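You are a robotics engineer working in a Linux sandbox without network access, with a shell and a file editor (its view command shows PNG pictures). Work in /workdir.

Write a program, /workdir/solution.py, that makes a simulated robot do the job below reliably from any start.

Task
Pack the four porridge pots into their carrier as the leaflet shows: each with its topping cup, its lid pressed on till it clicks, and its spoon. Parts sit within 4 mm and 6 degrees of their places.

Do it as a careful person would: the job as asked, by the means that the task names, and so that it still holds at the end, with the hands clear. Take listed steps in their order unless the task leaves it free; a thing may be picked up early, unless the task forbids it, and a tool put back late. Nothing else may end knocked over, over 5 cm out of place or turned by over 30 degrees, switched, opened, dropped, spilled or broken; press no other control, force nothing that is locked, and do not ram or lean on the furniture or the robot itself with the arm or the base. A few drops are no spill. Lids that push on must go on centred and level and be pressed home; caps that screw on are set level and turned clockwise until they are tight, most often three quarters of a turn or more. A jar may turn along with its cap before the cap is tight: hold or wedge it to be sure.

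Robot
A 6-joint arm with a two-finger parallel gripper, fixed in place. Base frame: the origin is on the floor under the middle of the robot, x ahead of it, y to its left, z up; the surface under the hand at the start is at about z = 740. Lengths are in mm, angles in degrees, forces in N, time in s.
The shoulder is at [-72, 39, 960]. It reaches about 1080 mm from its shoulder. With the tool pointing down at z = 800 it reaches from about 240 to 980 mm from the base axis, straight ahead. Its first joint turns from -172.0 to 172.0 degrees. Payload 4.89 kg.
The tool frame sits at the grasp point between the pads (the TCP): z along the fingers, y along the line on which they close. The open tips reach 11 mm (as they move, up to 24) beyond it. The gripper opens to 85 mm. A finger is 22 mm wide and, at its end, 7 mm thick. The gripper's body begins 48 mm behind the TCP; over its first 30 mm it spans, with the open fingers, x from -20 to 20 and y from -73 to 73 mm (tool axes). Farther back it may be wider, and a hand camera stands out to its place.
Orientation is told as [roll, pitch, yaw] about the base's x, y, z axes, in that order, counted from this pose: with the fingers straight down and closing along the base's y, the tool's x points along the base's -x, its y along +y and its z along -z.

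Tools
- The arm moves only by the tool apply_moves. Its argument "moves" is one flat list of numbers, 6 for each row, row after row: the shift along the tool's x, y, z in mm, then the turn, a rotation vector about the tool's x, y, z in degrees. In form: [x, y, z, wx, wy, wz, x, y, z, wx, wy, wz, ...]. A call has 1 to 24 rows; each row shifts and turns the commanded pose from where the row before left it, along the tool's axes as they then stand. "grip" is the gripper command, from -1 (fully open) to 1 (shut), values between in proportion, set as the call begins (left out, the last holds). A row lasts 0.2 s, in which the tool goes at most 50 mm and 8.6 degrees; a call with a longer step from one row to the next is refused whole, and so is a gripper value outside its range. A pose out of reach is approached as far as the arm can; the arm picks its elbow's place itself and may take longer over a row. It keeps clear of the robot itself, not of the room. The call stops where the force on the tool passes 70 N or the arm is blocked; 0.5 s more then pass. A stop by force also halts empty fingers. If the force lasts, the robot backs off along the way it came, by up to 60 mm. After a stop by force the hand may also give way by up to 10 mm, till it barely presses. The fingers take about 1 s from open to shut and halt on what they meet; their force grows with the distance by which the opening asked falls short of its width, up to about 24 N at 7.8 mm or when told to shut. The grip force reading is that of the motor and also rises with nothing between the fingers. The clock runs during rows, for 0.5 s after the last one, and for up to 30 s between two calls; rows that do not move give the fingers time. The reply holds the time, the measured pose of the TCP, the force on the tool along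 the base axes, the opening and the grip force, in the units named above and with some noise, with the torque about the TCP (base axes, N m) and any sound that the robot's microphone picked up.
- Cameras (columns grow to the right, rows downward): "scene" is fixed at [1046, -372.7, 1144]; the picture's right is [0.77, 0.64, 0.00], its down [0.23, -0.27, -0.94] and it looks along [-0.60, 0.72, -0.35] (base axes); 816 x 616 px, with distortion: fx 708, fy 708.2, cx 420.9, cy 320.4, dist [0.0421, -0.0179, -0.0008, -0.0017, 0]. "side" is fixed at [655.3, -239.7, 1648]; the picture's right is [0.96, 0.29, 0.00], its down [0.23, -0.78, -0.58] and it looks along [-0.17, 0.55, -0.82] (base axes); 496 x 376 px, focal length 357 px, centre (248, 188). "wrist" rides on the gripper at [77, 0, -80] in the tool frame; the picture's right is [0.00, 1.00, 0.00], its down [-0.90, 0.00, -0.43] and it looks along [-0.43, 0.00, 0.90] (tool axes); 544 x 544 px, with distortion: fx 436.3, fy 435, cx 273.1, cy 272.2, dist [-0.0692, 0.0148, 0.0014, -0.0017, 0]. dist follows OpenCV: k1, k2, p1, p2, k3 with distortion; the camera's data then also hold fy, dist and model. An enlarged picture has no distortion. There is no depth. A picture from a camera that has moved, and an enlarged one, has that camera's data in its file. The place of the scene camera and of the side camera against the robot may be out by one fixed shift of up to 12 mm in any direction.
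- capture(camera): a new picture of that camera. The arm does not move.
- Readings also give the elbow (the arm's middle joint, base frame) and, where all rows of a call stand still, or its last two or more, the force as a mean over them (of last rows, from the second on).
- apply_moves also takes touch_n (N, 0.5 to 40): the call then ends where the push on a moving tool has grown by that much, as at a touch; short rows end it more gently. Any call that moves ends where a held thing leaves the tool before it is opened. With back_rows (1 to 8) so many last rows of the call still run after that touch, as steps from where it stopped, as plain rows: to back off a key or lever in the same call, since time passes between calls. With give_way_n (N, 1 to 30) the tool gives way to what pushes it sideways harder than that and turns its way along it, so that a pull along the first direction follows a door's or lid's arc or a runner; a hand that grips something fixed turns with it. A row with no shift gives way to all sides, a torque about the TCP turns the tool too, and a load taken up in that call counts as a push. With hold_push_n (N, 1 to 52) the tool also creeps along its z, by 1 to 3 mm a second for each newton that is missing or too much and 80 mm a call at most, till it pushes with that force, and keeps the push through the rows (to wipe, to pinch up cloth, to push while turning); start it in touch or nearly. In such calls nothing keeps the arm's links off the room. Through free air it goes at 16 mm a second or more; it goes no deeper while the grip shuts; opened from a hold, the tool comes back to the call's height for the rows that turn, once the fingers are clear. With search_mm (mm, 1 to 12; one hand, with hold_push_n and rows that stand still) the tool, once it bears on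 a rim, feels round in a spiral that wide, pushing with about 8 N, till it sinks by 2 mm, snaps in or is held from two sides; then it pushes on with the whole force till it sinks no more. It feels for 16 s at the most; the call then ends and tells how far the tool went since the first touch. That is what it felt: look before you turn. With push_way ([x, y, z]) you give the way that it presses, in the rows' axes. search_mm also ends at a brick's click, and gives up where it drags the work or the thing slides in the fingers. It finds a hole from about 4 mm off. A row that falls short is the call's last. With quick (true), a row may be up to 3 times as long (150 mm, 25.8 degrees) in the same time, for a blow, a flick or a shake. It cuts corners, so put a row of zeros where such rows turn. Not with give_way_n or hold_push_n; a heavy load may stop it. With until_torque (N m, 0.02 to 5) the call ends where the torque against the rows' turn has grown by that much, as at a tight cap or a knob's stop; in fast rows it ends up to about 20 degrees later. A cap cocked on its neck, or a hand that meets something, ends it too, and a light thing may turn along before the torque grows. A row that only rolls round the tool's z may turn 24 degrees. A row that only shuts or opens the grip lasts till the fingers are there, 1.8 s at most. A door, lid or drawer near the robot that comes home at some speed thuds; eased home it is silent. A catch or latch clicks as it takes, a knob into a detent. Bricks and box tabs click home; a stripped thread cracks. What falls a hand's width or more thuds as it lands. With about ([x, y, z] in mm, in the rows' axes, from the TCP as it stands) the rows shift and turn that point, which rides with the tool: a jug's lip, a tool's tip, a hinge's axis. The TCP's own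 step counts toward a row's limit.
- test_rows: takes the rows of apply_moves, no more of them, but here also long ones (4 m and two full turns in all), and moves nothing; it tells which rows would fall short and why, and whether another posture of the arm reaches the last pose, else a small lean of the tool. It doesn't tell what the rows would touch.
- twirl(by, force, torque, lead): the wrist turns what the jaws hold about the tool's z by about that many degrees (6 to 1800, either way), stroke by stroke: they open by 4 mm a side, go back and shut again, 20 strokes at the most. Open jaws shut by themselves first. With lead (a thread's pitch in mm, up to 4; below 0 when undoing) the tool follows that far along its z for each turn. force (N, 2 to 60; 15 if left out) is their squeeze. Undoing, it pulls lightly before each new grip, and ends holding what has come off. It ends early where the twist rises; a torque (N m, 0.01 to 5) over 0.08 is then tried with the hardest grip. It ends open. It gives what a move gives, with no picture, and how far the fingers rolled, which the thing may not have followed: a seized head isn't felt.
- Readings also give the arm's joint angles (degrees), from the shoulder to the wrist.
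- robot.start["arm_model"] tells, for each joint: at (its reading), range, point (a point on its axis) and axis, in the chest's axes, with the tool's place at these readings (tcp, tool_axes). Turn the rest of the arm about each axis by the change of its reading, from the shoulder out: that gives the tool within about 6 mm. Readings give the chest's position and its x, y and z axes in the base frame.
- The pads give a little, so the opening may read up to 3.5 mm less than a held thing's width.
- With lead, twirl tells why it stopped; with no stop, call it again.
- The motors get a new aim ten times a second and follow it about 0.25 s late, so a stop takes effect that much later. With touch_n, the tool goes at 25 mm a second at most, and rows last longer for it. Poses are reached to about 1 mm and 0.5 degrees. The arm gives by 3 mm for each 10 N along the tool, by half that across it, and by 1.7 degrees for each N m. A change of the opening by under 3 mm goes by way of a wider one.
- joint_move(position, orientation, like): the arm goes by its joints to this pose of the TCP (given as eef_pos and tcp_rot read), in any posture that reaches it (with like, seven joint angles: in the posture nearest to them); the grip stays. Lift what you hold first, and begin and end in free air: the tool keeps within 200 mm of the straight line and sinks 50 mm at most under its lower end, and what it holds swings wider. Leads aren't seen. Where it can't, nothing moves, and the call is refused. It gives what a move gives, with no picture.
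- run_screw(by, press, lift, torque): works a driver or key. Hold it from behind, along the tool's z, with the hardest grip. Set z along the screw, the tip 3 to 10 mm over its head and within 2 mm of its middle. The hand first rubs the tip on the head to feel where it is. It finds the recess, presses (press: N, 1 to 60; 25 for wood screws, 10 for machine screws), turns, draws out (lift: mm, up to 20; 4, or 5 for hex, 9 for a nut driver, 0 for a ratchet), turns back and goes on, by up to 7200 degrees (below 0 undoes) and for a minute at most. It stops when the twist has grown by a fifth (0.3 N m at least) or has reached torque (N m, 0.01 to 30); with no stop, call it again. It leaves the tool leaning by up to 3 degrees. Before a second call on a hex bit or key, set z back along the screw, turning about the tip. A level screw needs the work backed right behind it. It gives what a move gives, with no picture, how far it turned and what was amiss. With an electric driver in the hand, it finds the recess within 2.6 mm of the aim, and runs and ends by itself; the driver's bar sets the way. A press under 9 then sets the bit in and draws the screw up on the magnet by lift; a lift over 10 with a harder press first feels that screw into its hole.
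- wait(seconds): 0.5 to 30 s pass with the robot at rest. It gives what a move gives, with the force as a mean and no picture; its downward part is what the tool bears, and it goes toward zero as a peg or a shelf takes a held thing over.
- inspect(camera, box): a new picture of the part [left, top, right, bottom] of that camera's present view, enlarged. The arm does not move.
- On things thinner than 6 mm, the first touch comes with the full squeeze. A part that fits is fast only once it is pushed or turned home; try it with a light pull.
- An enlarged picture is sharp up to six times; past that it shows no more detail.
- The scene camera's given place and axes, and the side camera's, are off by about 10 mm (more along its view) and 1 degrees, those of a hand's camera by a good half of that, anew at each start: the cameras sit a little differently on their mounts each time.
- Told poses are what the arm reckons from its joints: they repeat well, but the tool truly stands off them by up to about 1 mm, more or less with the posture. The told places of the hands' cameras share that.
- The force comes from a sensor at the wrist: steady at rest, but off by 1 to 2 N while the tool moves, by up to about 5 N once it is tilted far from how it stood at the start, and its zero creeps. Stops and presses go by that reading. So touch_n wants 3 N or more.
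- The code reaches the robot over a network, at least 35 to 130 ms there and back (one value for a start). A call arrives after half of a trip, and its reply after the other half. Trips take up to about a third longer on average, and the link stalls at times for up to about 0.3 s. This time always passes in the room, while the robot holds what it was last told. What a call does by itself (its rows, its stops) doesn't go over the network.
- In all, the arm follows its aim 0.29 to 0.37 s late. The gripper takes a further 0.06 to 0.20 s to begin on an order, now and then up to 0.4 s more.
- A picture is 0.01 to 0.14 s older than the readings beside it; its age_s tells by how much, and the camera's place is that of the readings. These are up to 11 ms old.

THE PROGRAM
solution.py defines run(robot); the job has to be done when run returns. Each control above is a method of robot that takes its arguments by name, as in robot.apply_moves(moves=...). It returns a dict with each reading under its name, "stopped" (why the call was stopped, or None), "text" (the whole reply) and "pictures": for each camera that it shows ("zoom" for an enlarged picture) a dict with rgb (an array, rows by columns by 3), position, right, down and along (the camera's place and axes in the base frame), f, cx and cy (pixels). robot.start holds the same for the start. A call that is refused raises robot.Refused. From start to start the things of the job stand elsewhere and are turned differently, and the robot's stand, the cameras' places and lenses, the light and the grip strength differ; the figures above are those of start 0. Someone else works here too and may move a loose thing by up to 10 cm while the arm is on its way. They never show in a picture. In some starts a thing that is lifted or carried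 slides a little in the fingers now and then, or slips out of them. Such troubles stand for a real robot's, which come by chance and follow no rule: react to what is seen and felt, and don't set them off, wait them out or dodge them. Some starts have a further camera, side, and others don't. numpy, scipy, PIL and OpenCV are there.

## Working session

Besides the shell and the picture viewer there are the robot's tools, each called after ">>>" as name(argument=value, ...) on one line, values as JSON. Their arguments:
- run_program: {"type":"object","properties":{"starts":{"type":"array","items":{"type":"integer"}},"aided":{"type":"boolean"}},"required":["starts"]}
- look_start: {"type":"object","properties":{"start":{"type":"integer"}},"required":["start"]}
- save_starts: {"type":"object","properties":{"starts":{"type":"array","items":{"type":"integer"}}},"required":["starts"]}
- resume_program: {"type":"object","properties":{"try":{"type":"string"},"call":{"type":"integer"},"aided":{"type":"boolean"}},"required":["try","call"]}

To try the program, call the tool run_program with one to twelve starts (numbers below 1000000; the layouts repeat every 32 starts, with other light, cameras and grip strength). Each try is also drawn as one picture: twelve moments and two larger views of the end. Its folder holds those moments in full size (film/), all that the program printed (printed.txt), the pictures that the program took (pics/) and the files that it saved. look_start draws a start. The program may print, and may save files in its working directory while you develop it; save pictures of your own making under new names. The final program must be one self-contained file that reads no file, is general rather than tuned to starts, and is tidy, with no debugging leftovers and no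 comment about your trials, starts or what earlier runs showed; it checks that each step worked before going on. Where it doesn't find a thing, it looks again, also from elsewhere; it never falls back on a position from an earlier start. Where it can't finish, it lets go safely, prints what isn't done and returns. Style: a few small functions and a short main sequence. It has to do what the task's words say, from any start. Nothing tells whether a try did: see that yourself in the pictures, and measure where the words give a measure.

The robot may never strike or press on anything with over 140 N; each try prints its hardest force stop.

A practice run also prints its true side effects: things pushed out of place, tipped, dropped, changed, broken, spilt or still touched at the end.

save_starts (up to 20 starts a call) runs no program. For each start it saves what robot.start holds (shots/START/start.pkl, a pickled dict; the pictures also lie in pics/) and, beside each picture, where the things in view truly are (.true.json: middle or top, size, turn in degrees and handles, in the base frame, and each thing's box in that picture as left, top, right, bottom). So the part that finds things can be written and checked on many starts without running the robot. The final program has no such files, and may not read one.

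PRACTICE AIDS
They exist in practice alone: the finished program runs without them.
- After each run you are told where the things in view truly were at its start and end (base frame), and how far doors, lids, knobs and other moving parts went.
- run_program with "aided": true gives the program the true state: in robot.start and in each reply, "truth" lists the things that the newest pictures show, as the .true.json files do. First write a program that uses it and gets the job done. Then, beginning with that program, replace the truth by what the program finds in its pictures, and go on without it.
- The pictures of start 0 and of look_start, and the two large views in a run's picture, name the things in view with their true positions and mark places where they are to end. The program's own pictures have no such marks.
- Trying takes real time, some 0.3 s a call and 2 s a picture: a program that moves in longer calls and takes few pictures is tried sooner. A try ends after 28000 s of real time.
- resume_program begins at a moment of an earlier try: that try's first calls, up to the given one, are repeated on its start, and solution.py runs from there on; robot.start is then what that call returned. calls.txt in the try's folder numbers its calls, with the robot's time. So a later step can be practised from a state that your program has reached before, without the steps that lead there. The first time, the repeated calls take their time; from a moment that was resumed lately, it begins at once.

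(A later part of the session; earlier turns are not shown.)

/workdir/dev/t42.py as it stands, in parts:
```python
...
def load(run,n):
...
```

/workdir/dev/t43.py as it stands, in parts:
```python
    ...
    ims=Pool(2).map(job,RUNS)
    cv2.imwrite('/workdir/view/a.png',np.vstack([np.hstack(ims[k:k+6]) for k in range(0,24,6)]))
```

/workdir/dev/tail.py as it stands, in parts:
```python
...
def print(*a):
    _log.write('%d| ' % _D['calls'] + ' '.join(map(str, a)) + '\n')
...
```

>>> run_program(starts=[128,129,130,131,132,133,134,135,136,137,138,139])

```text
start 128: the program ran to its end; ended at 768 s after 368 calls; force stops 0; side effects: none; picture: runs/039_start128/film.png
truly, at the start (base frame, mm): pot carrier middle [469.0, 470.0, 756.0], turned -141.0 degrees; porridge pot middle [411.0, 818.0, 782.0], turned -1.0 degrees; hazelnut cup middle [193.0, 484.0, 754.0], turned -139.0 degrees; porridge spoon middle [252.0, 517.0, 804.0], turned -46.0 degrees; porridge pot middle [283.0, 821.0, 782.0], turned -155.0 degrees; chocolate cup middle [619.0, 330.0, 754.0], turned -138.0 degrees; porridge spoon middle [183.0, 589.0, 804.0], turned -46.0 degrees; porridge pot middle [179.0, 673.0, 792.0], turned -141.0 degrees; raspberry cup middle [105.0, 566.0, 754.0], turned -164.0 degrees; porridge spoon middle [606.0, 142.0, 804.0], turned -48.0 degrees; porridge pot middle [359.0, 661.0, 792.0], turned -136.0 degrees; banana cup middle [450.0, 243.0, 754.0], turned -139.0 degrees; porridge spoon middle [672.0, 68.0, 804.0], turned -48.0 degrees; pot lid middle [577.0, 248.0, 750.0], turned 70.0 degrees; pot lid middle [779.0, 42.0, 756.0], turned -120.0 degrees; pot lid middle [777.0, 250.0, 760.0], turned 55.0 degrees
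truly, at the end (base frame, mm): pot carrier middle [469.0, 470.0, 756.0], turned -141.0 degrees; porridge pot middle [569.0, 533.0, 796.0], turned -22.0 degrees; hazelnut cup middle [569.0, 533.0, 834.0], turned -161.0 degrees; porridge spoon middle [537.0, 573.0, 803.0], turned -140.0 degrees; porridge pot middle [508.0, 485.0, 796.0], turned 94.0 degrees; chocolate cup middle [508.0, 485.0, 834.0], turned -120.0 degrees; porridge spoon middle [476.0, 525.0, 803.0], turned -141.0 degrees; porridge pot middle [448.0, 435.0, 796.0], turned -173.0 degrees; raspberry cup middle [448.0, 435.0, 834.0], turned -175.0 degrees; porridge spoon middle [416.0, 475.0, 803.0], turned -141.0 degrees; porridge pot middle [387.0, 387.0, 796.0], turned -144.0 degrees; banana cup middle [387.0, 387.0, 834.0], turned -120.0 degrees; porridge spoon middle [354.0, 427.0, 803.0], turned -141.0 degrees; pot lid middle [569.0, 533.0, 841.0], turned 170.0 degrees; pot lid middle [508.0, 485.0, 841.0], turned -71.0 degrees; pot lid middle [448.0, 435.0, 841.0], turned 83.0 degrees
Setback: the yellow pot slipped out of the fingers.
Setback: the yellow pot wasn't between the fingers.
Setback: the blue pot slipped out of the fingers.
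Setback: the hazelnut cup wasn't between the fingers.

start 129: the program ran to its end; ended at 749 s after 361 calls; force stops 0; side effects: none; picture: runs/039_start129/film.png
truly, at the start (base frame, mm): pot carrier middle [583.0, 562.0, 756.0], turned 49.0 degrees; porridge pot middle [348.0, 791.0, 792.0], turned -151.0 degrees; hazelnut cup middle [481.0, 773.0, 764.0], turned -135.0 degrees; porridge spoon middle [297.0, 644.0, 804.0], turned -39.0 degrees; porridge pot middle [260.0, 850.0, 792.0], turned 150.0 degrees; chocolate cup middle [837.0, 220.0, 764.0], turned -131.0 degrees; porridge spoon middle [219.0, 707.0, 804.0], turned -39.0 degrees; porridge pot middle [314.0, 971.0, 787.0], turned -104.0 degrees; raspberry cup middle [386.0, 885.0, 764.0], turned -3.0 degrees; porridge spoon middle [683.0, 276.0, 804.0], turned -47.0 degrees; porridge pot middle [472.0, 622.0, 782.0], turned 35.0 degrees; banana cup middle [582.0, 361.0, 754.0], turned -151.0 degrees; porridge spoon middle [752.0, 203.0, 804.0], turned -47.0 degrees; pot lid middle [690.0, 426.0, 750.0], turned -164.0 degrees; pot lid middle [772.0, 130.0, 755.0], turned -94.0 degrees; pot lid middle [955.0, 482.0, 750.0], turned 160.0 degrees
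truly, at the end (base frame, mm): pot carrier middle [583.0, 562.0, 756.0], turned 49.0 degrees; porridge pot middle [496.0, 483.0, 796.0], turned -172.0 degrees; hazelnut cup middle [496.0, 483.0, 834.0], turned -146.0 degrees; porridge spoon middle [536.0, 450.0, 803.0], turned 50.0 degrees; porridge pot middle [547.0, 542.0, 796.0], turned 120.0 degrees; chocolate cup middle [548.0, 542.0, 834.0], turned -101.0 degrees; porridge spoon middle [587.0, 511.0, 803.0], turned 49.0 degrees; porridge pot middle [597.0, 602.0, 796.0], turned -164.0 degrees; raspberry cup middle [597.0, 601.0, 834.0], turned -53.0 degrees; porridge spoon middle [637.0, 569.0, 803.0], turned 49.0 degrees; porridge pot middle [648.0, 661.0, 796.0], turned 25.0 degrees; banana cup middle [648.0, 660.0, 834.0], turned -130.0 degrees; porridge spoon middle [687.0, 626.0, 803.0], turned 49.0 degrees; pot lid middle [496.0, 483.0, 841.0], turned -105.0 degrees; pot lid middle [547.0, 542.0, 841.0], turned -38.0 degrees; pot lid middle [597.0, 602.0, 841.0], turned 169.0 degrees
Setback: the red spoon slipped out of the fingers.

start 130: the program ran to its end; ended at 693 s after 331 calls; force stops 0; side effects: none; picture: runs/039_start130/film.png
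truly, at the start (base frame, mm): pot carrier middle [550.0, 538.0, 756.0], turned 22.0 degrees; porridge pot middle [231.0, 542.0, 782.0], turned -167.0 degrees; hazelnut cup middle [232.0, 800.0, 764.0], turned 6.0 degrees; porridge spoon middle [216.0, 648.0, 804.0], turned -52.0 degrees; porridge pot middle [224.0, 962.0, 767.0], turned -141.0 degrees; chocolate cup middle [749.0, 234.0, 764.0], turned 70.0 degrees; porridge spoon middle [153.0, 726.0, 804.0], turned -52.0 degrees; porridge pot middle [386.0, 920.0, 787.0], turned -156.0 degrees; raspberry cup middle [424.0, 652.0, 754.0], turned -127.0 degrees; porridge spoon middle [602.0, 288.0, 804.0], turned -45.0 degrees; porridge pot middle [390.0, 747.0, 792.0], turned -8.0 degrees; banana cup middle [698.0, 446.0, 764.0], turned 104.0 degrees; porridge spoon middle [672.0, 217.0, 804.0], turned -45.0 degrees; pot lid middle [913.0, 324.0, 755.0], turned -86.0 degrees; pot lid middle [786.0, 505.0, 759.0], turned -63.0 degrees; pot lid middle [841.0, 409.0, 760.0], turned -166.0 degrees
truly, at the end (base frame, mm): pot carrier middle [550.0, 538.0, 756.0], turned 22.0 degrees; porridge pot middle [435.0, 507.0, 796.0], turned 175.0 degrees; hazelnut cup middle [435.0, 508.0, 834.0], turned -22.0 degrees; porridge spoon middle [455.0, 460.0, 803.0], turned 22.0 degrees; porridge pot middle [509.0, 536.0, 796.0], turned -53.0 degrees; chocolate cup middle [509.0, 535.0, 834.0], turned 97.0 degrees; porridge spoon middle [529.0, 488.0, 803.0], turned 22.0 degrees; porridge pot middle [581.0, 564.0, 796.0], turned -174.0 degrees; raspberry cup middle [581.0, 564.0, 834.0], turned -135.0 degrees; porridge spoon middle [600.0, 516.0, 803.0], turned 22.0 degrees; porridge pot middle [654.0, 595.0, 796.0],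 turned -26.0 degrees; banana cup middle [654.0, 595.0, 834.0], turned 116.0 degrees; porridge spoon middle [673.0, 546.0, 803.0], turned 21.0 degrees; pot lid middle [435.0, 507.0, 841.0], turned -18.0 degrees; pot lid middle [509.0, 536.0, 841.0], turned -51.0 degrees; pot lid middle [581.0, 564.0, 841.0], turned -143.0 degrees
Setback: the red lid slipped out of the fingers.

start 131: the program ran to its end; ended at 619 s after 307 calls; force stops 0; side effects: none; picture: runs/039_start131/film.png
truly, at the start (base frame, mm): pot carrier middle [463.0, 644.0, 756.0], turned -45.0 degrees; porridge pot middle [280.0, 904.0, 792.0], turned -32.0 degrees; hazelnut cup middle [404.0, 852.0, 764.0], turned 145.0 degrees; porridge spoon middle [177.0, 712.0, 804.0], turned -45.0 degrees; porridge pot middle [306.0, 637.0, 782.0], turned -115.0 degrees; chocolate cup middle [450.0, 486.0, 754.0], turned 12.0 degrees; porridge spoon middle [107.0, 783.0, 804.0], turned -45.0 degrees; porridge pot middle [243.0, 733.0, 792.0], turned -69.0 degrees; raspberry cup middle [99.0, 913.0, 754.0], turned 147.0 degrees; porridge spoon middle [517.0, 336.0, 804.0], turned -50.0 degrees; porridge pot middle [354.0, 984.0, 782.0], turned -126.0 degrees; banana cup middle [357.0, 567.0, 754.0], turned -28.0 degrees; porridge spoon middle [582.0, 260.0, 804.0], turned -50.0 degrees; pot lid middle [579.0, 702.0, 750.0], turned -83.0 degrees; pot lid middle [645.0, 303.0, 760.0], turned 69.0 degrees; pot lid middle [782.0, 447.0, 760.0], turned -106.0 degrees
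truly, at the end (base frame, mm): pot carrier middle [463.0, 644.0, 756.0], turned -45.0 degrees; porridge pot middle [391.0, 737.0, 796.0], turned -47.0 degrees; hazelnut cup middle [391.0, 737.0, 834.0], turned 170.0 degrees; porridge spoon middle [355.0, 701.0, 803.0], turned -45.0 degrees; porridge pot middle [446.0, 682.0, 796.0], turned -91.0 degrees; chocolate cup middle [447.0, 683.0, 834.0], turned 38.0 degrees; porridge spoon middle [408.0, 645.0, 803.0], turned -45.0 degrees; porridge pot middle [501.0, 627.0, 796.0], turned -44.0 degrees; raspberry cup middle [501.0, 627.0, 834.0], turned 121.0 degrees; porridge spoon middle [463.0, 591.0, 803.0], turned -45.0 degrees; porridge pot middle [555.0, 570.0, 796.0], turned -101.0 degrees; banana cup middle [555.0, 570.0, 834.0], turned -34.0 degrees; porridge spoon middle [519.0, 535.0, 803.0], turned -46.0 degrees; pot lid middle [391.0, 737.0, 841.0], turned -158.0 degrees; pot lid middle [446.0, 682.0, 841.0], turned 84.0 degrees; pot lid middle [501.0, 627.0, 841.0], turned -81.0 degrees
Setback: the chocolate cup wasn't between the fingers.

start 132: the program ran to its end; ended at 598 s after 298 calls; force stops 0; side effects: none; picture: runs/039_start132/film.png
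truly, at the start (base frame, mm): pot carrier middle [498.0, 467.0, 756.0], turned -45.0 degrees; porridge pot middle [74.0, 598.0, 782.0], turned -124.0 degrees; hazelnut cup middle [208.0, 651.0, 764.0], turned 52.0 degrees; porridge spoon middle [213.0, 535.0, 804.0], turned -45.0 degrees; porridge pot middle [409.0, 798.0, 782.0], turned -28.0 degrees; chocolate cup middle [664.0, 295.0, 764.0], turned 20.0 degrees; porridge spoon middle [142.0, 606.0, 804.0], turned -45.0 degrees; porridge pot middle [184.0, 782.0, 787.0], turned -128.0 degrees; raspberry cup middle [472.0, 659.0, 754.0], turned 49.0 degrees; porridge spoon middle [573.0, 159.0, 804.0], turned -45.0 degrees; porridge pot middle [349.0, 482.0, 782.0], turned 133.0 degrees; banana cup middle [383.0, 381.0, 754.0], turned 42.0 degrees; porridge spoon middle [644.0, 89.0, 804.0], turned -45.0 degrees; pot lid middle [713.0, 401.0, 756.0], turned 116.0 degrees; pot lid middle [800.0, 273.0, 760.0], turned -125.0 degrees; pot lid middle [870.0, 168.0, 750.0], turned 155.0 degrees
truly, at the end (base frame, mm): pot carrier middle [498.0, 467.0, 756.0], turned -45.0 degrees; porridge pot middle [427.0, 560.0, 796.0], turned -118.0 degrees; hazelnut cup middle [427.0, 560.0, 834.0], turned -3.0 degrees; porridge spoon middle [389.0, 524.0, 803.0], turned -45.0 degrees; porridge pot middle [480.0, 505.0, 796.0], turned -6.0 degrees; chocolate cup middle [480.0, 505.0, 834.0], turned 35.0 degrees; porridge spoon middle [444.0, 468.0, 803.0], turned -46.0 degrees; porridge pot middle [536.0, 450.0, 796.0], turned -161.0 degrees; raspberry cup middle [535.0, 450.0, 834.0], turned 23.0 degrees; porridge spoon middle [500.0, 413.0, 803.0], turned -46.0 degrees; porridge pot middle [591.0, 396.0, 796.0], turned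 115.0 degrees; banana cup middle [591.0, 396.0, 834.0], turned 29.0 degrees; porridge spoon middle [555.0, 358.0, 803.0], turned -46.0 degrees; pot lid middle [427.0, 560.0, 841.0], turned 157.0 degrees; pot lid middle [480.0, 505.0, 841.0], turned -99.0 degrees; pot lid middle [536.0, 450.0, 841.0], turned 129.0 degrees

start 133: the program ran to its end; ended at 594 s after 294 calls; force stops 0; side effects: none; picture: runs/039_start133/film.png
truly, at the start (base frame, mm): pot carrier middle [498.0, 538.0, 756.0], turned -45.0 degrees; porridge pot middle [345.0, 781.0, 792.0], turned 150.0 degrees; hazelnut cup middle [449.0, 944.0, 754.0], turned -125.0 degrees; porridge spoon middle [213.0, 606.0, 804.0], turned -45.0 degrees; porridge pot middle [303.0, 491.0, 767.0], turned -145.0 degrees; chocolate cup middle [479.0, 415.0, 754.0], turned 3.0 degrees; porridge spoon middle [142.0, 677.0, 804.0], turned -45.0 degrees; porridge pot middle [46.0, 701.0, 782.0], turned 75.0 degrees; raspberry cup middle [118.0, 771.0, 759.0], turned -103.0 degrees; porridge spoon middle [566.0, 252.0, 804.0], turned -45.0 degrees; porridge pot middle [408.0, 863.0, 782.0], turned 36.0 degrees; banana cup middle [357.0, 437.0, 754.0], turned -89.0 degrees; porridge spoon middle [637.0, 182.0, 804.0], turned -45.0 degrees; pot lid middle [605.0, 605.0, 750.0], turned 64.0 degrees; pot lid middle [854.0, 266.0, 755.0], turned -161.0 degrees; pot lid middle [778.0, 355.0, 760.0], turned -25.0 degrees
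truly, at the end (base frame, mm): pot carrier middle [498.0, 538.0, 756.0], turned -45.0 degrees; porridge pot middle [426.0, 632.0, 796.0], turned 134.0 degrees; hazelnut cup middle [426.0, 632.0, 834.0], turned 170.0 degrees; porridge spoon middle [389.0, 595.0, 803.0], turned -44.0 degrees; porridge pot middle [482.0, 576.0, 796.0], turned -138.0 degrees; chocolate cup middle [482.0, 576.0, 834.0], turned 69.0 degrees; porridge spoon middle [444.0, 541.0, 803.0], turned -44.0 degrees; porridge pot middle [536.0, 519.0, 796.0], turned 30.0 degrees; raspberry cup middle [536.0, 520.0, 834.0], turned -157.0 degrees; porridge spoon middle [499.0, 485.0, 803.0], turned -44.0 degrees; porridge pot middle [590.0, 465.0, 796.0], turned -39.0 degrees; banana cup middle [591.0, 465.0, 834.0], turned -104.0 degrees; porridge spoon middle [555.0, 428.0, 803.0], turned -45.0 degrees; pot lid middle [426.0, 632.0, 841.0], turned 99.0 degrees; pot lid middle [482.0, 576.0, 841.0], turned -126.0 degrees; pot lid middle [536.0, 519.0, 841.0], turned -10.0 degrees

start 134: the program ran to its end; ended at 550 s after 275 calls; force stops 0; side effects: none; picture: runs/039_start134/film.png
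truly, at the start (base frame, mm): pot carrier middle [463.0, 573.0, 756.0], turned -45.0 degrees; porridge pot middle [325.0, 782.0, 792.0], turned -32.0 degrees; hazelnut cup middle [341.0, 477.0, 754.0], turned 126.0 degrees; porridge spoon middle [155.0, 636.0, 804.0], turned -39.0 degrees; porridge pot middle [31.0, 738.0, 792.0], turned 35.0 degrees; chocolate cup middle [809.0, 481.0, 754.0], turned -148.0 degrees; porridge spoon middle [78.0, 699.0, 804.0], turned -39.0 degrees; porridge pot middle [495.0, 716.0, 782.0], turned 19.0 degrees; raspberry cup middle [340.0, 933.0, 754.0], turned -156.0 degrees; porridge spoon middle [531.0, 288.0, 804.0], turned -45.0 degrees; porridge pot middle [92.0, 871.0, 782.0], turned -20.0 degrees; banana cup middle [394.0, 384.0, 754.0], turned 142.0 degrees; porridge spoon middle [602.0, 217.0, 804.0], turned -45.0 degrees; pot lid middle [613.0, 586.0, 750.0], turned 124.0 degrees; pot lid middle [589.0, 411.0, 760.0], turned -133.0 degrees; pot lid middle [660.0, 250.0, 760.0], turned -162.0 degrees
truly, at the end (base frame, mm): pot carrier middle [463.0, 573.0, 756.0], turned -45.0 degrees; porridge pot middle [391.0, 666.0, 796.0], turned -38.0 degrees; hazelnut cup middle [392.0, 666.0, 834.0], turned 131.0 degrees; porridge spoon middle [355.0, 629.0, 803.0], turned -45.0 degrees; porridge pot middle [446.0, 612.0, 796.0], turned 30.0 degrees; chocolate cup middle [446.0, 612.0, 834.0], turned -133.0 degrees; porridge spoon middle [409.0, 575.0, 803.0], turned -45.0 degrees; porridge pot middle [501.0, 556.0, 796.0], turned 14.0 degrees; raspberry cup middle [501.0, 557.0, 834.0], turned -151.0 degrees; porridge spoon middle [465.0, 519.0, 803.0], turned -46.0 degrees; porridge pot middle [555.0, 501.0, 796.0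], turned -55.0 degrees; banana cup middle [555.0, 501.0, 834.0], turned 137.0 degrees; porridge spoon middle [520.0, 465.0, 803.0], turned -45.0 degrees; pot lid middle [391.0, 666.0, 841.0], turned 49.0 degrees; pot lid middle [446.0, 612.0, 841.0], turned -178.0 degrees; pot lid middle [501.0, 556.0, 841.0], turned -128.0 degrees

start 135: the program ran to its end; ended at 670 s after 318 calls; force stops 0; side effects: none; picture: runs/039_start135/film.png
truly, at the start (base frame, mm): pot carrier middle [520.0, 474.0, 756.0], turned -125.0 degrees; porridge pot middle [345.0, 665.0, 792.0], turned 59.0 degrees; hazelnut cup middle [152.0, 587.0, 754.0], turned -138.0 degrees; porridge spoon middle [248.0, 588.0, 804.0], turned -45.0 degrees; porridge pot middle [264.0, 484.0, 782.0], turned -12.0 degrees; chocolate cup middle [571.0, 322.0, 754.0], turned 167.0 degrees; porridge spoon middle [177.0, 659.0, 804.0], turned -45.0 degrees; porridge pot middle [225.0, 909.0, 767.0], turned -140.0 degrees; raspberry cup middle [171.0, 770.0, 759.0], turned 56.0 degrees; porridge spoon middle [602.0, 217.0, 804.0], turned -45.0 degrees; porridge pot middle [403.0, 599.0, 782.0], turned -56.0 degrees; banana cup middle [808.0, 333.0, 764.0], turned -63.0 degrees; porridge spoon middle [672.0, 146.0, 804.0], turned -45.0 degrees; pot lid middle [874.0, 402.0, 750.0], turned 39.0 degrees; pot lid middle [757.0, 248.0, 760.0], turned 118.0 degrees; pot lid middle [891.0, 250.0, 757.0], turned -11.0 degrees
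truly, at the end (base frame, mm): pot carrier middle [520.0, 474.0, 756.0], turned -125.0 degrees; porridge pot middle [599.0, 563.0, 796.0], turned 23.0 degrees; hazelnut cup middle [599.0, 563.0, 834.0], turned -104.0 degrees; porridge spoon middle [557.0, 592.0, 803.0], turned -126.0 degrees; porridge pot middle [556.0, 498.0, 796.0], turned -31.0 degrees; chocolate cup middle [556.0, 499.0, 834.0], turned -159.0 degrees; porridge spoon middle [515.0, 530.0, 803.0], turned -125.0 degrees; porridge pot middle [510.0, 435.0, 796.0], turned 157.0 degrees; raspberry cup middle [510.0, 435.0, 834.0], turned 11.0 degrees; porridge spoon middle [466.0, 464.0, 803.0], turned -125.0 degrees; porridge pot middle [464.0, 371.0, 796.0], turned -81.0 degrees; banana cup middle [465.0, 371.0, 834.0], turned -49.0 degrees; porridge spoon middle [423.0, 400.0, 803.0], turned -125.0 degrees; pot lid middle [599.0, 563.0, 841.0], turned 73.0 degrees; pot lid middle [556.0, 498.0, 841.0], turned 131.0 degrees; pot lid middle [510.0, 435.0, 841.0], turned -51.0 degrees

start 136: the program ran to its end; ended at 596 s after 293 calls; force stops 0; side effects: none; picture: runs/039_start136/film.png
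truly, at the start (base frame, mm): pot carrier middle [422.0, 606.0, 756.0], turned -41.0 degrees; porridge pot middle [269.0, 566.0, 782.0], turned -78.0 degrees; hazelnut cup middle [104.0, 613.0, 754.0], turned 113.0 degrees; porridge spoon middle [142.0, 677.0, 804.0], turned -45.0 degrees; porridge pot middle [119.0, 933.0, 782.0], turned -97.0 degrees; chocolate cup middle [355.0, 505.0, 754.0], turned -114.0 degrees; porridge spoon middle [71.0, 747.0, 804.0], turned -45.0 degrees; porridge pot middle [202.0, 836.0, 792.0], turned -73.0 degrees; raspberry cup middle [52.0, 867.0, 754.0], turned -178.0 degrees; porridge spoon middle [496.0, 323.0, 804.0], turned -45.0 degrees; porridge pot middle [438.0, 782.0, 767.0], turned 51.0 degrees; banana cup middle [612.0, 450.0, 764.0], turned -133.0 degrees; porridge spoon middle [566.0, 252.0, 804.0], turned -45.0 degrees; pot lid middle [747.0, 332.0, 759.0], turned 23.0 degrees; pot lid middle [619.0, 585.0, 750.0], turned 142.0 degrees; pot lid middle [430.0, 374.0, 756.0], turned 119.0 degrees
truly, at the end (base frame, mm): pot carrier middle [422.0, 606.0, 756.0], turned -41.0 degrees; porridge pot middle [344.0, 694.0, 796.0], turned -79.0 degrees; hazelnut cup middle [343.0, 695.0, 834.0], turned 142.0 degrees; porridge spoon middle [310.0, 654.0, 803.0], turned -41.0 degrees; porridge pot middle [403.0, 641.0, 796.0], turned -89.0 degrees; chocolate cup middle [403.0, 641.0, 834.0], turned -115.0 degrees; porridge spoon middle [369.0, 603.0, 803.0], turned -41.0 degrees; porridge pot middle [460.0, 591.0, 796.0], turned -95.0 degrees; raspberry cup middle [460.0, 591.0, 834.0], turned 142.0 degrees; porridge spoon middle [427.0, 552.0, 803.0], turned -41.0 degrees; porridge pot middle [520.0, 540.0, 796.0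], turned -147.0 degrees; banana cup middle [520.0, 541.0, 834.0], turned -124.0 degrees; porridge spoon middle [486.0, 501.0, 803.0], turned -41.0 degrees; pot lid middle [344.0, 694.0, 841.0], turned 71.0 degrees; pot lid middle [403.0, 641.0, 841.0], turned 101.0 degrees; pot lid middle [460.0, 591.0, 841.0], turned 129.0 degrees
Setback: the red pot wasn't between the fingers.

start 137: the program ran to its end; ended at 1410 s after 603 calls; force stops 0; side effects: none; picture: runs/039_start137/film.png
truly, at the start (base frame, mm): pot carrier middle [451.0, 423.0, 756.0], turned 41.0 degrees; porridge pot middle [160.0, 692.0, 782.0], turned 113.0 degrees; hazelnut cup middle [501.0, 267.0, 754.0], turned 88.0 degrees; porridge spoon middle [248.0, 500.0, 804.0], turned -45.0 degrees; porridge pot middle [278.0, 738.0, 792.0], turned -28.0 degrees; chocolate cup middle [611.0, 68.0, 754.0], turned 125.0 degrees; porridge spoon middle [177.0, 571.0, 804.0], turned -45.0 degrees; porridge pot middle [299.0, 568.0, 792.0], turned -10.0 degrees; raspberry cup middle [207.0, 465.0, 754.0], turned -165.0 degrees; porridge spoon middle [602.0, 146.0, 804.0], turned -45.0 degrees; porridge pot middle [420.0, 829.0, 767.0], turned 138.0 degrees; banana cup middle [695.0, 442.0, 754.0], turned -136.0 degrees; porridge spoon middle [672.0, 76.0, 804.0], turned -45.0 degrees; pot lid middle [760.0, 210.0, 760.0], turned -46.0 degrees; pot lid middle [899.0, 154.0, 750.0], turned 103.0 degrees; pot lid middle [810.0, 72.0, 750.0], turned 172.0 degrees
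truly, at the end (base frame, mm): pot carrier middle [451.0, 423.0, 756.0], turned 41.0 degrees; porridge pot middle [353.0, 357.0, 796.0], turned 73.0 degrees; hazelnut cup middle [354.0, 357.0, 834.0], turned 98.0 degrees; porridge spoon middle [387.0, 318.0, 803.0], turned 42.0 degrees; porridge pot middle [411.0, 409.0, 796.0], turned -56.0 degrees; chocolate cup middle [411.0, 409.0, 834.0], turned -14.0 degrees; porridge spoon middle [447.0, 369.0, 803.0], turned 40.0 degrees; porridge pot middle [472.0, 459.0, 796.0], turned -29.0 degrees; raspberry cup middle [472.0, 459.0, 834.0], turned 96.0 degrees; porridge spoon middle [506.0, 421.0, 803.0], turned 41.0 degrees; porridge pot middle [531.0, 511.0, 796.0], turned -132.0 degrees; banana cup middle [531.0, 512.0, 834.0], turned -125.0 degrees; porridge spoon middle [563.0, 471.0, 803.0], turned 41.0 degrees; pot lid middle [353.0, 357.0, 841.0], turned -16.0 degrees; pot lid middle [411.0, 409.0, 841.0], turned 64.0 degrees; pot lid middle [472.0, 459.0, 841.0], turned -67.0 degrees
Setback: the red pot wasn't between the fingers.
Setback: the green spoon didn't go in.
Setback: the green spoon can't be reached.
Setback: the green spoon can't be reached.
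Setback: the green spoon can't be reached.
Setback: the green spoon didn't go in.
Setback: the green spoon can't be reached.
Setback: the green spoon can't be reached.

start 138: the program ran to its end; ended at 567 s after 295 calls; force stops 0; side effects: none; picture: runs/039_start138/film.png
truly, at the start (base frame, mm): pot carrier middle [447.0, 437.0, 756.0], turned -126.0 degrees; porridge pot middle [-33.0, 726.0, 787.0], turned 49.0 degrees; hazelnut cup middle [293.0, 491.0, 754.0], turned -113.0 degrees; porridge spoon middle [92.0, 579.0, 804.0], turned -46.0 degrees; porridge pot middle [261.0, 718.0, 792.0], turned -170.0 degrees; chocolate cup middle [464.0, 127.0, 754.0], turned -159.0 degrees; porridge spoon middle [23.0, 651.0, 804.0], turned -46.0 degrees; porridge pot middle [62.0, 834.0, 782.0], turned -72.0 degrees; raspberry cup middle [223.0, 539.0, 754.0], turned 47.0 degrees; porridge spoon middle [480.0, 210.0, 804.0], turned -42.0 degrees; porridge pot middle [276.0, 854.0, 782.0], turned 46.0 degrees; banana cup middle [648.0, 118.0, 759.0], turned -7.0 degrees; porridge spoon middle [554.0, 143.0, 804.0], turned -42.0 degrees; pot lid middle [641.0, 427.0, 760.0], turned -166.0 degrees; pot lid middle [735.0, 190.0, 750.0], turned 14.0 degrees; pot lid middle [795.0, 304.0, 756.0], turned 12.0 degrees
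truly, at the end (base frame, mm): pot carrier middle [447.0, 437.0, 756.0], turned -126.0 degrees; porridge pot middle [529.0, 524.0, 796.0], turned -6.0 degrees; hazelnut cup middle [529.0, 524.0, 834.0], turned -119.0 degrees; porridge spoon middle [486.0, 554.0, 803.0], turned -126.0 degrees; porridge pot middle [482.0, 460.0, 796.0], turned 164.0 degrees; chocolate cup middle [482.0, 460.0, 834.0], turned -146.0 degrees; porridge spoon middle [441.0, 491.0, 803.0], turned -126.0 degrees; porridge pot middle [436.0, 397.0, 796.0], turned -119.0 degrees; raspberry cup middle [436.0, 398.0, 834.0], turned 20.0 degrees; porridge spoon middle [395.0, 428.0, 803.0], turned -127.0 degrees; porridge pot middle [390.0, 334.0, 796.0], turned 9.0 degrees; banana cup middle [390.0, 334.0, 834.0], turned 35.0 degrees; porridge spoon middle [348.0, 364.0, 803.0], turned -126.0 degrees; pot lid middle [529.0, 524.0, 841.0], turned -152.0 degrees; pot lid middle [482.0, 460.0, 841.0], turned 118.0 degrees; pot lid middle [436.0, 397.0, 841.0], turned 35.0 degrees

start 139: the program ran to its end; ended at 781 s after 377 calls; force stops 0; side effects: none; picture: runs/039_start139/film.png
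truly, at the start (base frame, mm): pot carrier middle [453.0, 494.0, 756.0], turned -46.0 degrees; porridge pot middle [462.0, 677.0, 782.0], turned 63.0 degrees; hazelnut cup middle [256.0, 446.0, 754.0], turned -12.0 degrees; porridge spoon middle [177.0, 571.0, 804.0], turned -45.0 degrees; porridge pot middle [151.0, 892.0, 767.0], turned -145.0 degrees; chocolate cup middle [616.0, 35.0, 759.0], turned -147.0 degrees; porridge spoon middle [107.0, 641.0, 804.0], turned -45.0 degrees; porridge pot middle [362.0, 830.0, 782.0], turned -128.0 degrees; raspberry cup middle [188.0, 721.0, 764.0], turned 143.0 degrees; porridge spoon middle [537.0, 181.0, 804.0], turned -48.0 degrees; porridge pot middle [393.0, 740.0, 792.0], turned 157.0 degrees; banana cup middle [355.0, 379.0, 754.0], turned 47.0 degrees; porridge spoon middle [603.0, 107.0, 804.0], turned -48.0 degrees; pot lid middle [667.0, 434.0, 750.0], turned 54.0 degrees; pot lid middle [596.0, 214.0, 760.0], turned 77.0 degrees; pot lid middle [848.0, 371.0, 750.0], turned -153.0 degrees
truly, at the end (base frame, mm): pot carrier middle [453.0, 494.0, 756.0], turned -46.0 degrees; porridge pot middle [383.0, 589.0, 796.0], turned 66.0 degrees; hazelnut cup middle [383.0, 589.0, 834.0], turned -9.0 degrees; porridge spoon middle [345.0, 553.0, 803.0], turned -46.0 degrees; porridge pot middle [437.0, 533.0, 796.0], turned 154.0 degrees; chocolate cup middle [437.0, 533.0, 834.0], turned -61.0 degrees; porridge spoon middle [399.0, 498.0, 803.0], turned -46.0 degrees; porridge pot middle [490.0, 476.0, 796.0], turned -154.0 degrees; raspberry cup middle [490.0, 477.0, 834.0], turned 123.0 degrees; porridge spoon middle [453.0, 439.0, 803.0], turned -46.0 degrees; porridge pot middle [544.0, 419.0, 796.0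], turned -179.0 degrees; banana cup middle [545.0, 420.0, 834.0], turned 48.0 degrees; porridge spoon middle [506.0, 384.0, 803.0], turned -46.0 degrees; pot lid middle [383.0, 589.0, 841.0], turned 47.0 degrees; pot lid middle [437.0, 533.0, 841.0], turned 110.0 degrees; pot lid middle [490.0, 476.0, 841.0], turned -130.0 degrees
Setback: the red pot wasn't between the fingers.
Setback: the chocolate cup slipped out of the fingers.
```

```bash
cd /workdir; cat dev/measure.py | head -30; python3 - <<'EOF'
import cv2,glob,numpy as np
ims=[]
for n in range(128,140):
    im=cv2.imread(sorted(glob.glob(f'runs/039_start{n}/film/11_*.png'))[0]); h,w=im.shape[:2]
    im=cv2.resize(im[int(h*.28):int(h*.85),int(w*.22):int(w*.85)],(480,326),interpolation=cv2.INTER_CUBIC); cv2.putText(im,str(n),(4,18),0,.6,(0,255,255),2); ims.append(im)
cv2.imwrite('view/a.png',np.vstack([np.hstack(ims[k:k+3]) for k in range(0,12,3)]))
EOF
```

```text
import numpy as np,sys
# start: carrier x y yaw | per day: pot x y, cup x y, spoon x y yaw   (heights were 796/834/841/803 throughout; lids had the pots' x y)
def measure(text):
    for l in text.strip().split('\n'):
        v=np.array(l.replace('|',' ').split(),float); s,(cx,cy,yaw),d=v[0],v[1:4],v[4:].reshape(4,7)
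        a=np.radians(yaw);R=np.array([[np.cos(a),-np.sin(a)],[np.sin(a),np.cos(a)]]); xs=np.array([-117,-39,39,117.])
        loc=lambda p:(p-[cx,cy])@R
        e=lambda p,y:np.linalg.norm(loc(p)-np.c_[xs,[y]*4],axis=1).max()
        print(int(s),'pot %.1f cup %.1f spoon %.1f mm, spoon turn %.0f deg'%(e(d[:,:2],14),e(d[:,2:4],14),e(d[:,4:6],-37.05),abs((d[:,6]-yaw+180)%360-180).max()))
if __name__=='__main__': measure(sys.stdin.read())
```

View /workdir/view/a.png

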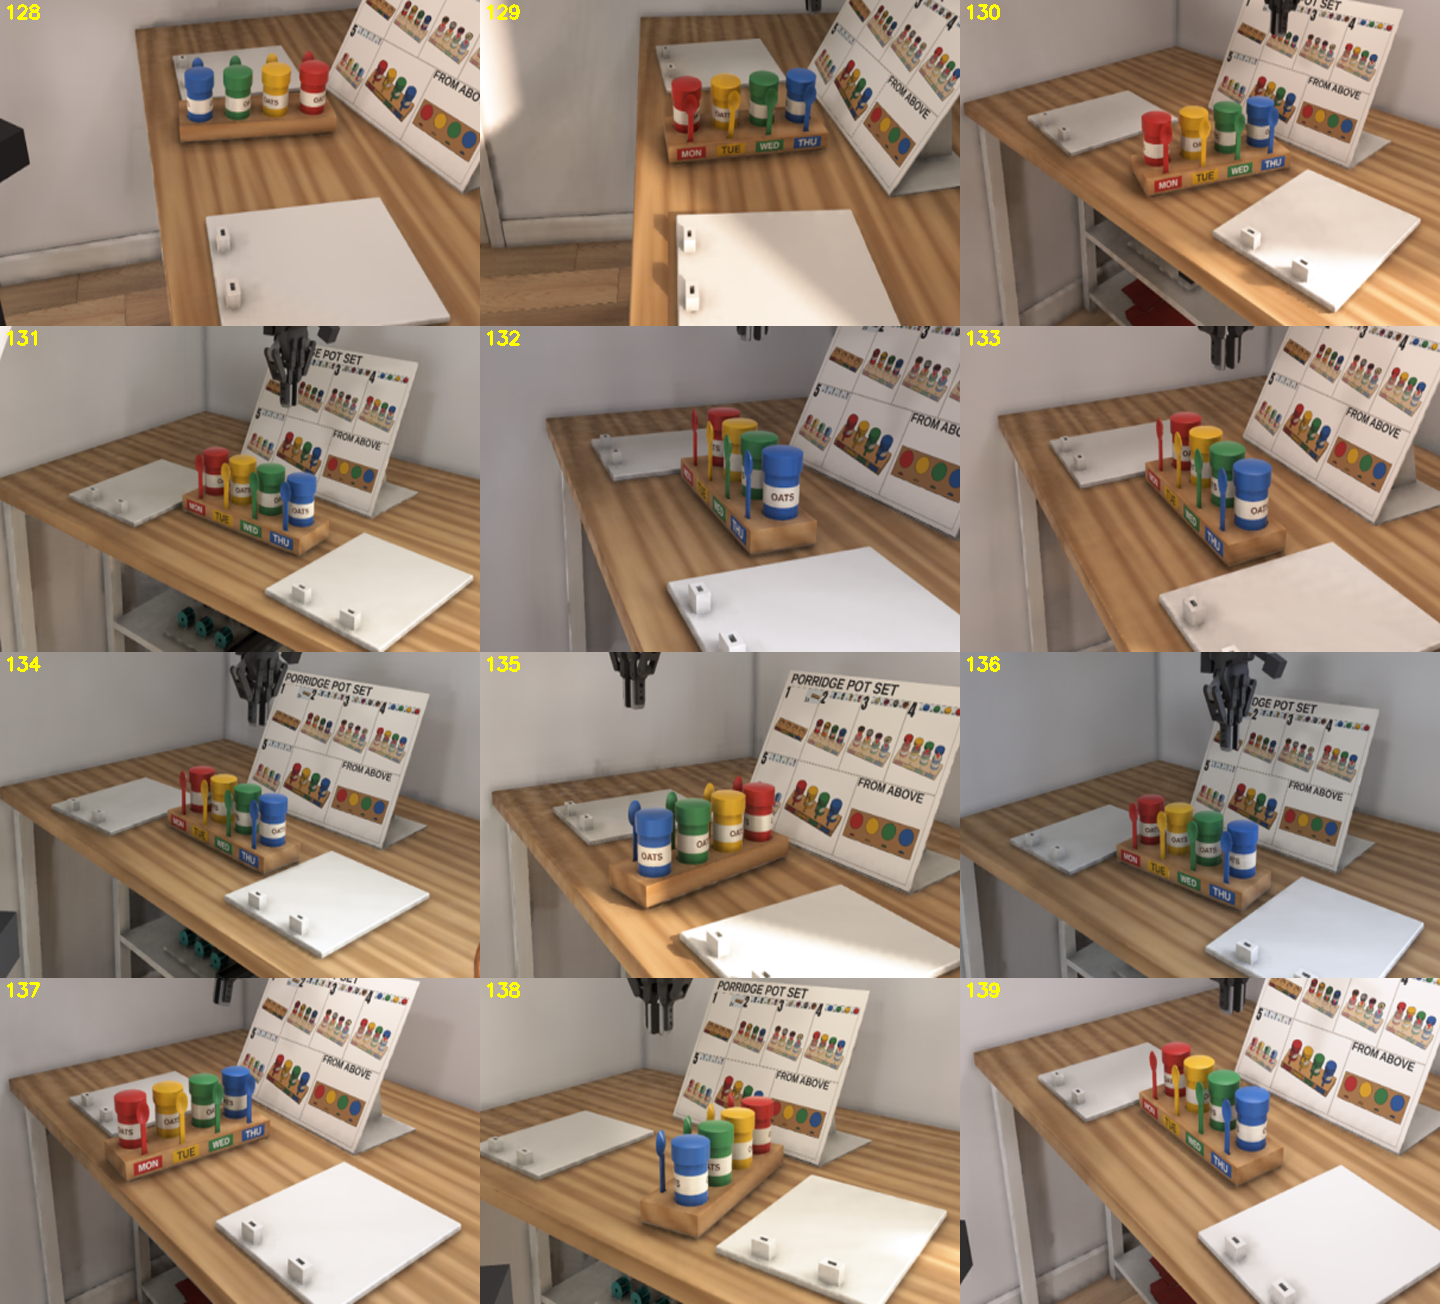

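View /workdir/runs/039_start137/film.png

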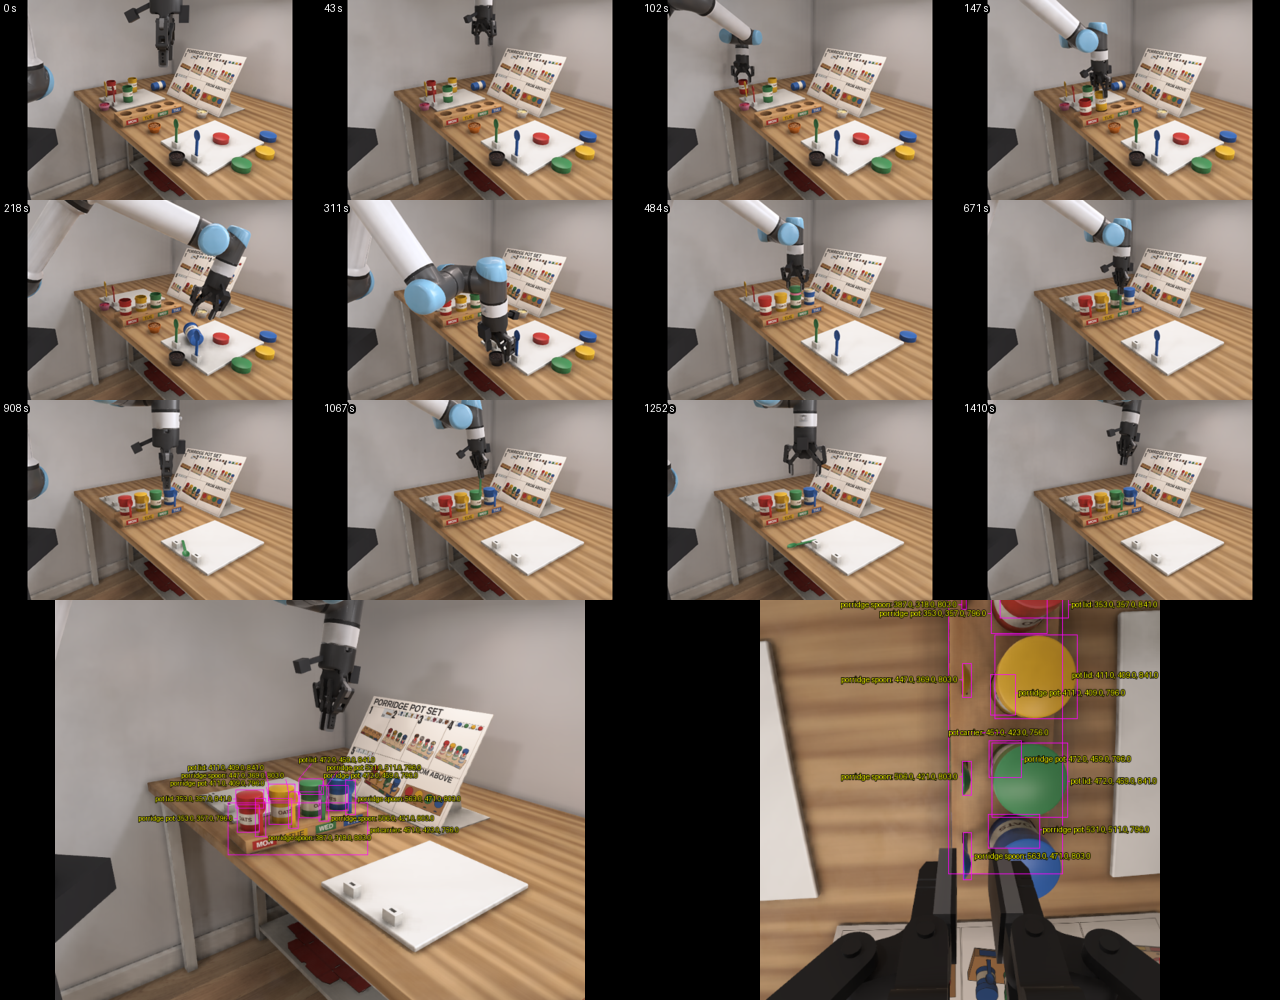

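```bash
cd /workdir && awk '$1>=300 && $1<=400' runs/039_start137/calls.txt | awk '{printf "%s:%s:%s ", $1,$2,substr($4,1,3)}'; echo; ls runs/039_start137/pics | grep wrist.png | cut -c1-3 | tr '\n' ' '; python3 - <<'EOF'
import json,glob,numpy as np,os
np.set_printoptions(suppress=True,precision=1)
for f in sorted(glob.glob('/workdir/runs/039_start137/pics/*_wrist.json')):
    n=int(os.path.basename(f)[:3])
    if n>300:
        p=json.load(open(f)); print(n,np.array(p['position']).round().astype(int).tolist(),end=' ')
EOF
```

```text
300:631.9:app 301:633.5:wai 302:635.6:app 303:635.7:cap 304:639.4:app 305:641.4:app 306:645.0:app 307:646.5:wai 308:648.6:app 309:648.8:cap 310:652.5:app 311:654.4:app 312:658.1:app 313:659.6:wai 314:661.8:app 315:661.9:cap 316:665.5:app 317:667.5:app 318:671.0:app 319:672.5:wai 320:674.5:app 321:674.6:cap 322:678.1:app 323:680.1:app 324:683.7:app 325:685.2:wai 326:687.4:app 327:687.4:cap 328:691.1:app 329:693.0:app 330:696.8:app 331:698.3:wai 332:700.4:app 333:700.5:cap 334:704.1:app 335:706.1:app 336:709.9:app 337:711.5:wai 338:715.7:app 339:715.8:cap 340:717.8:app 341:719.7:app 342:722.9:app 343:724.5:wai 344:726.3:app 345:728.6:app 346:731.7:app 347:731.8:cap 348:736.4:app 349:736.5:cap 350:741.1:app 351:741.1:cap 352:759.1:app 353:759.2:cap 354:765.1:app 355:765.2:cap 356:769.8:app 357:769.9:cap 358:774.5:app 359:774.6:cap 360:792.3:app 361:792.4:cap 362:798.3:app 363:798.5:cap 364:803.1:app 365:803.1:cap 366:807.8:app 367:807.8:cap 368:826.0:app 369:826.1:cap 370:832.1:app 371:832.1:cap 372:836.8:app 373:836.9:cap 374:841.4:app 375:841.5:cap 376:859.7:app 377:859.8:cap 378:865.5:app 379:865.5:cap 380:870.1:app 381:870.2:cap 382:872.0:app 383:873.7:app 384:878.2:app 385:878.3:cap 386:881.8:app 387:883.8:app 388:888.3:app 389:889.9:wai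 390:891.0:app 391:893.4:app 392:893.5:cap 393:899.2:app 394:899.2:cap 395:903.2:app 396:903.3:cap 397:907.9:app 398:908.0:cap 399:912.6:app 400:912.7:cap 
000 002 005 007 011 014 016 018 021 023 026 028 031 033 036 040 045 048 050 053 055 058 064 073 076 078 083 092 094 096 101 109 112 114 121 131 134 136 138 141 145 153 155 157 163 171 174 177 183 191 193 196 201 209 211 213 217 225 227 229 235 242 245 247 251 259 261 263 267 275 277 279 284 291 293 295 301 308 310 313 317 324 326 329 333 339 346 352 358 365 371 377 384 392 394 396 399 401 403 405 407 409 412 414 416 418 420 422 425 427 429 433 440 442 444 447 449 451 453 458 466 468 471 473 475 480 489 491 494 496 498 502 508 514 521 527 533 539 545 552 561 563 565 568 570 577 579 581 584 586 588 590 593 595 597 599 602 604 611 618 624 630 638 640 642 645 647 652 659 301 [328, 271, 1018] 308 [330, 271, 1009] 310 [120, 627, 1008] 313 [120, 628, 927] 317 [387, 322, 1015] 324 [382, 317, 1005] 326 [549, 204, 1009] 329 [546, 205, 928] 333 [444, 371, 1018] 339 [451, 378, 1036] 346 [450, 375, 1034] 352 [451, 378, 1036] 358 [448, 375, 1034] 365 [447, 375, 1034] 371 [446, 375, 1034] 377 [447, 375, 1035] 384 [550, 202, 990] 392 [612, 290, 1077] 394 [463, 111, 1077] 396 [682, 31, 1076] 399 [344, 311, 1079] 401 [656, 255, 1077] 403 [494, 87, 1077] 405 [707, -5, 1077] 407 [344, 311, 1081] 409 [655, 256, 1078] 412 [494, 88, 1077] 414 [707, -6, 1078] 416 [344, 311, 1079] 418 [655, 256, 1076] 420 [493, 88, 1077] 422 [708, -5, 1077] 425 [344, 311, 1078] 427 [613, 133, 1008] 429 [616, 132, 929] 433 [502, 423, 1018] 440 [502, 421, 1011] 442 [755, 50, 941] 444 [654, 256, 1078] 447 [494, 88, 1078] 449 [706, -4, 1077] 451 [609, 249, 943] 453 [619, 192, 887] 458 [662, 253, 916] 466 [686, 343, 1076] 468 [544, 157, 1077] 471 [767, 88, 1077] 473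 [723, 56, 884] 475 [712, 92, 813] 480 [639, 183, 965] 489 [614, 289, 1077] 491 [464, 111, 1077] 494 [682, 32, 1077] 496 [674, 67, 989] 498 [663, 79, 912] 502 [432, 360, 998] 508 [439, 368, 1019] 514 [438, 367, 1019] 521 [436, 367, 1018] 527 [436, 368, 1018] 533 [437, 367, 1019] 539 [437, 366, 1018] 545 [436, 366, 1018] 552 [658, 85, 975] 561 [615, 288, 1076] 563 [464, 109, 1076] 565 [683, 31, 1077] 568 [343, 310, 1078] 570 [391, 102, 858] 577 [559, 305, 1076] 579 [419, 119, 1076] 581 [642, 50, 1076] 584 [551, 305, 1076] 586 [412, 117, 1076] 588 [635, 51, 1077] 590 [344, 310, 1080] 593 [553, 304, 1077] 595 [412, 117, 1076] 597 [636, 51, 1077] 599 [344, 310, 1080] 602 [512, 130, 948] 604 [555, 151, 884] 611 [81, 479, 831] 618 [83, 482, 828] 624 [83, 481, 830] 630 [83, 482, 830] 638 [56, 647, 1077] 640 [148, 434, 1077] 642 [317, 594, 1077] 645 [147, 602, 1020] 647 [136, 614, 942] 652 [459, 385, 1030] 659 [470, 392, 1019] 
```

>>> save_starts(starts=[128,129,130,131,132,133,134,135,136,137,138,139])

```text
shots/128: start.pkl, pics/000_scene.true.json, pics/000_wrist.true.json, pics/000_side.true.json
shots/129: start.pkl, pics/000_scene.true.json, pics/000_wrist.true.json, pics/000_side.true.json
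shots/130: start.pkl, pics/000_scene.true.json, pics/000_wrist.true.json, pics/000_side.true.json
shots/131: start.pkl, pics/000_scene.true.json, pics/000_wrist.true.json, pics/000_side.true.json
shots/132: start.pkl, pics/000_scene.true.json, pics/000_wrist.true.json, pics/000_side.true.json
shots/133: start.pkl, pics/000_scene.true.json, pics/000_wrist.true.json, pics/000_side.true.json
shots/134: start.pkl, pics/000_scene.true.json, pics/000_wrist.true.json, pics/000_side.true.json
shots/135: start.pkl, pics/000_scene.true.json, pics/000_wrist.true.json, pics/000_side.true.json
shots/136: start.pkl, pics/000_scene.true.json, pics/000_wrist.true.json, pics/000_side.true.json
shots/137: start.pkl, pics/000_scene.true.json, pics/000_wrist.true.json, pics/000_side.true.json
shots/138: start.pkl, pics/000_scene.true.json, pics/000_wrist.true.json, pics/000_side.true.json
shots/139: start.pkl, pics/000_scene.true.json, pics/000_wrist.true.json, pics/000_side.true.json
```

```bash
cd /workdir && python3 - <<'EOF'
import cv2,numpy as np
ims=[]
for n in (317,329,333,339,346,352,377,384,498,502,508,545,552,433,652):
    im=cv2.imread(f'runs/039_start137/pics/{n:03d}_wrist.png')[170:450,180:380]; im=cv2.resize(im,None,fx=1.5,fy=1.5,interpolation=cv2.INTER_CUBIC); cv2.putText(im,str(n),(4,18),0,.6,(0,255,255),2); ims.append(im)
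cv2.imwrite('view/a.png',np.vstack([np.hstack(ims[k:k+5]) for k in range(0,15,5)]))
EOF
```

```text
(no output)
```

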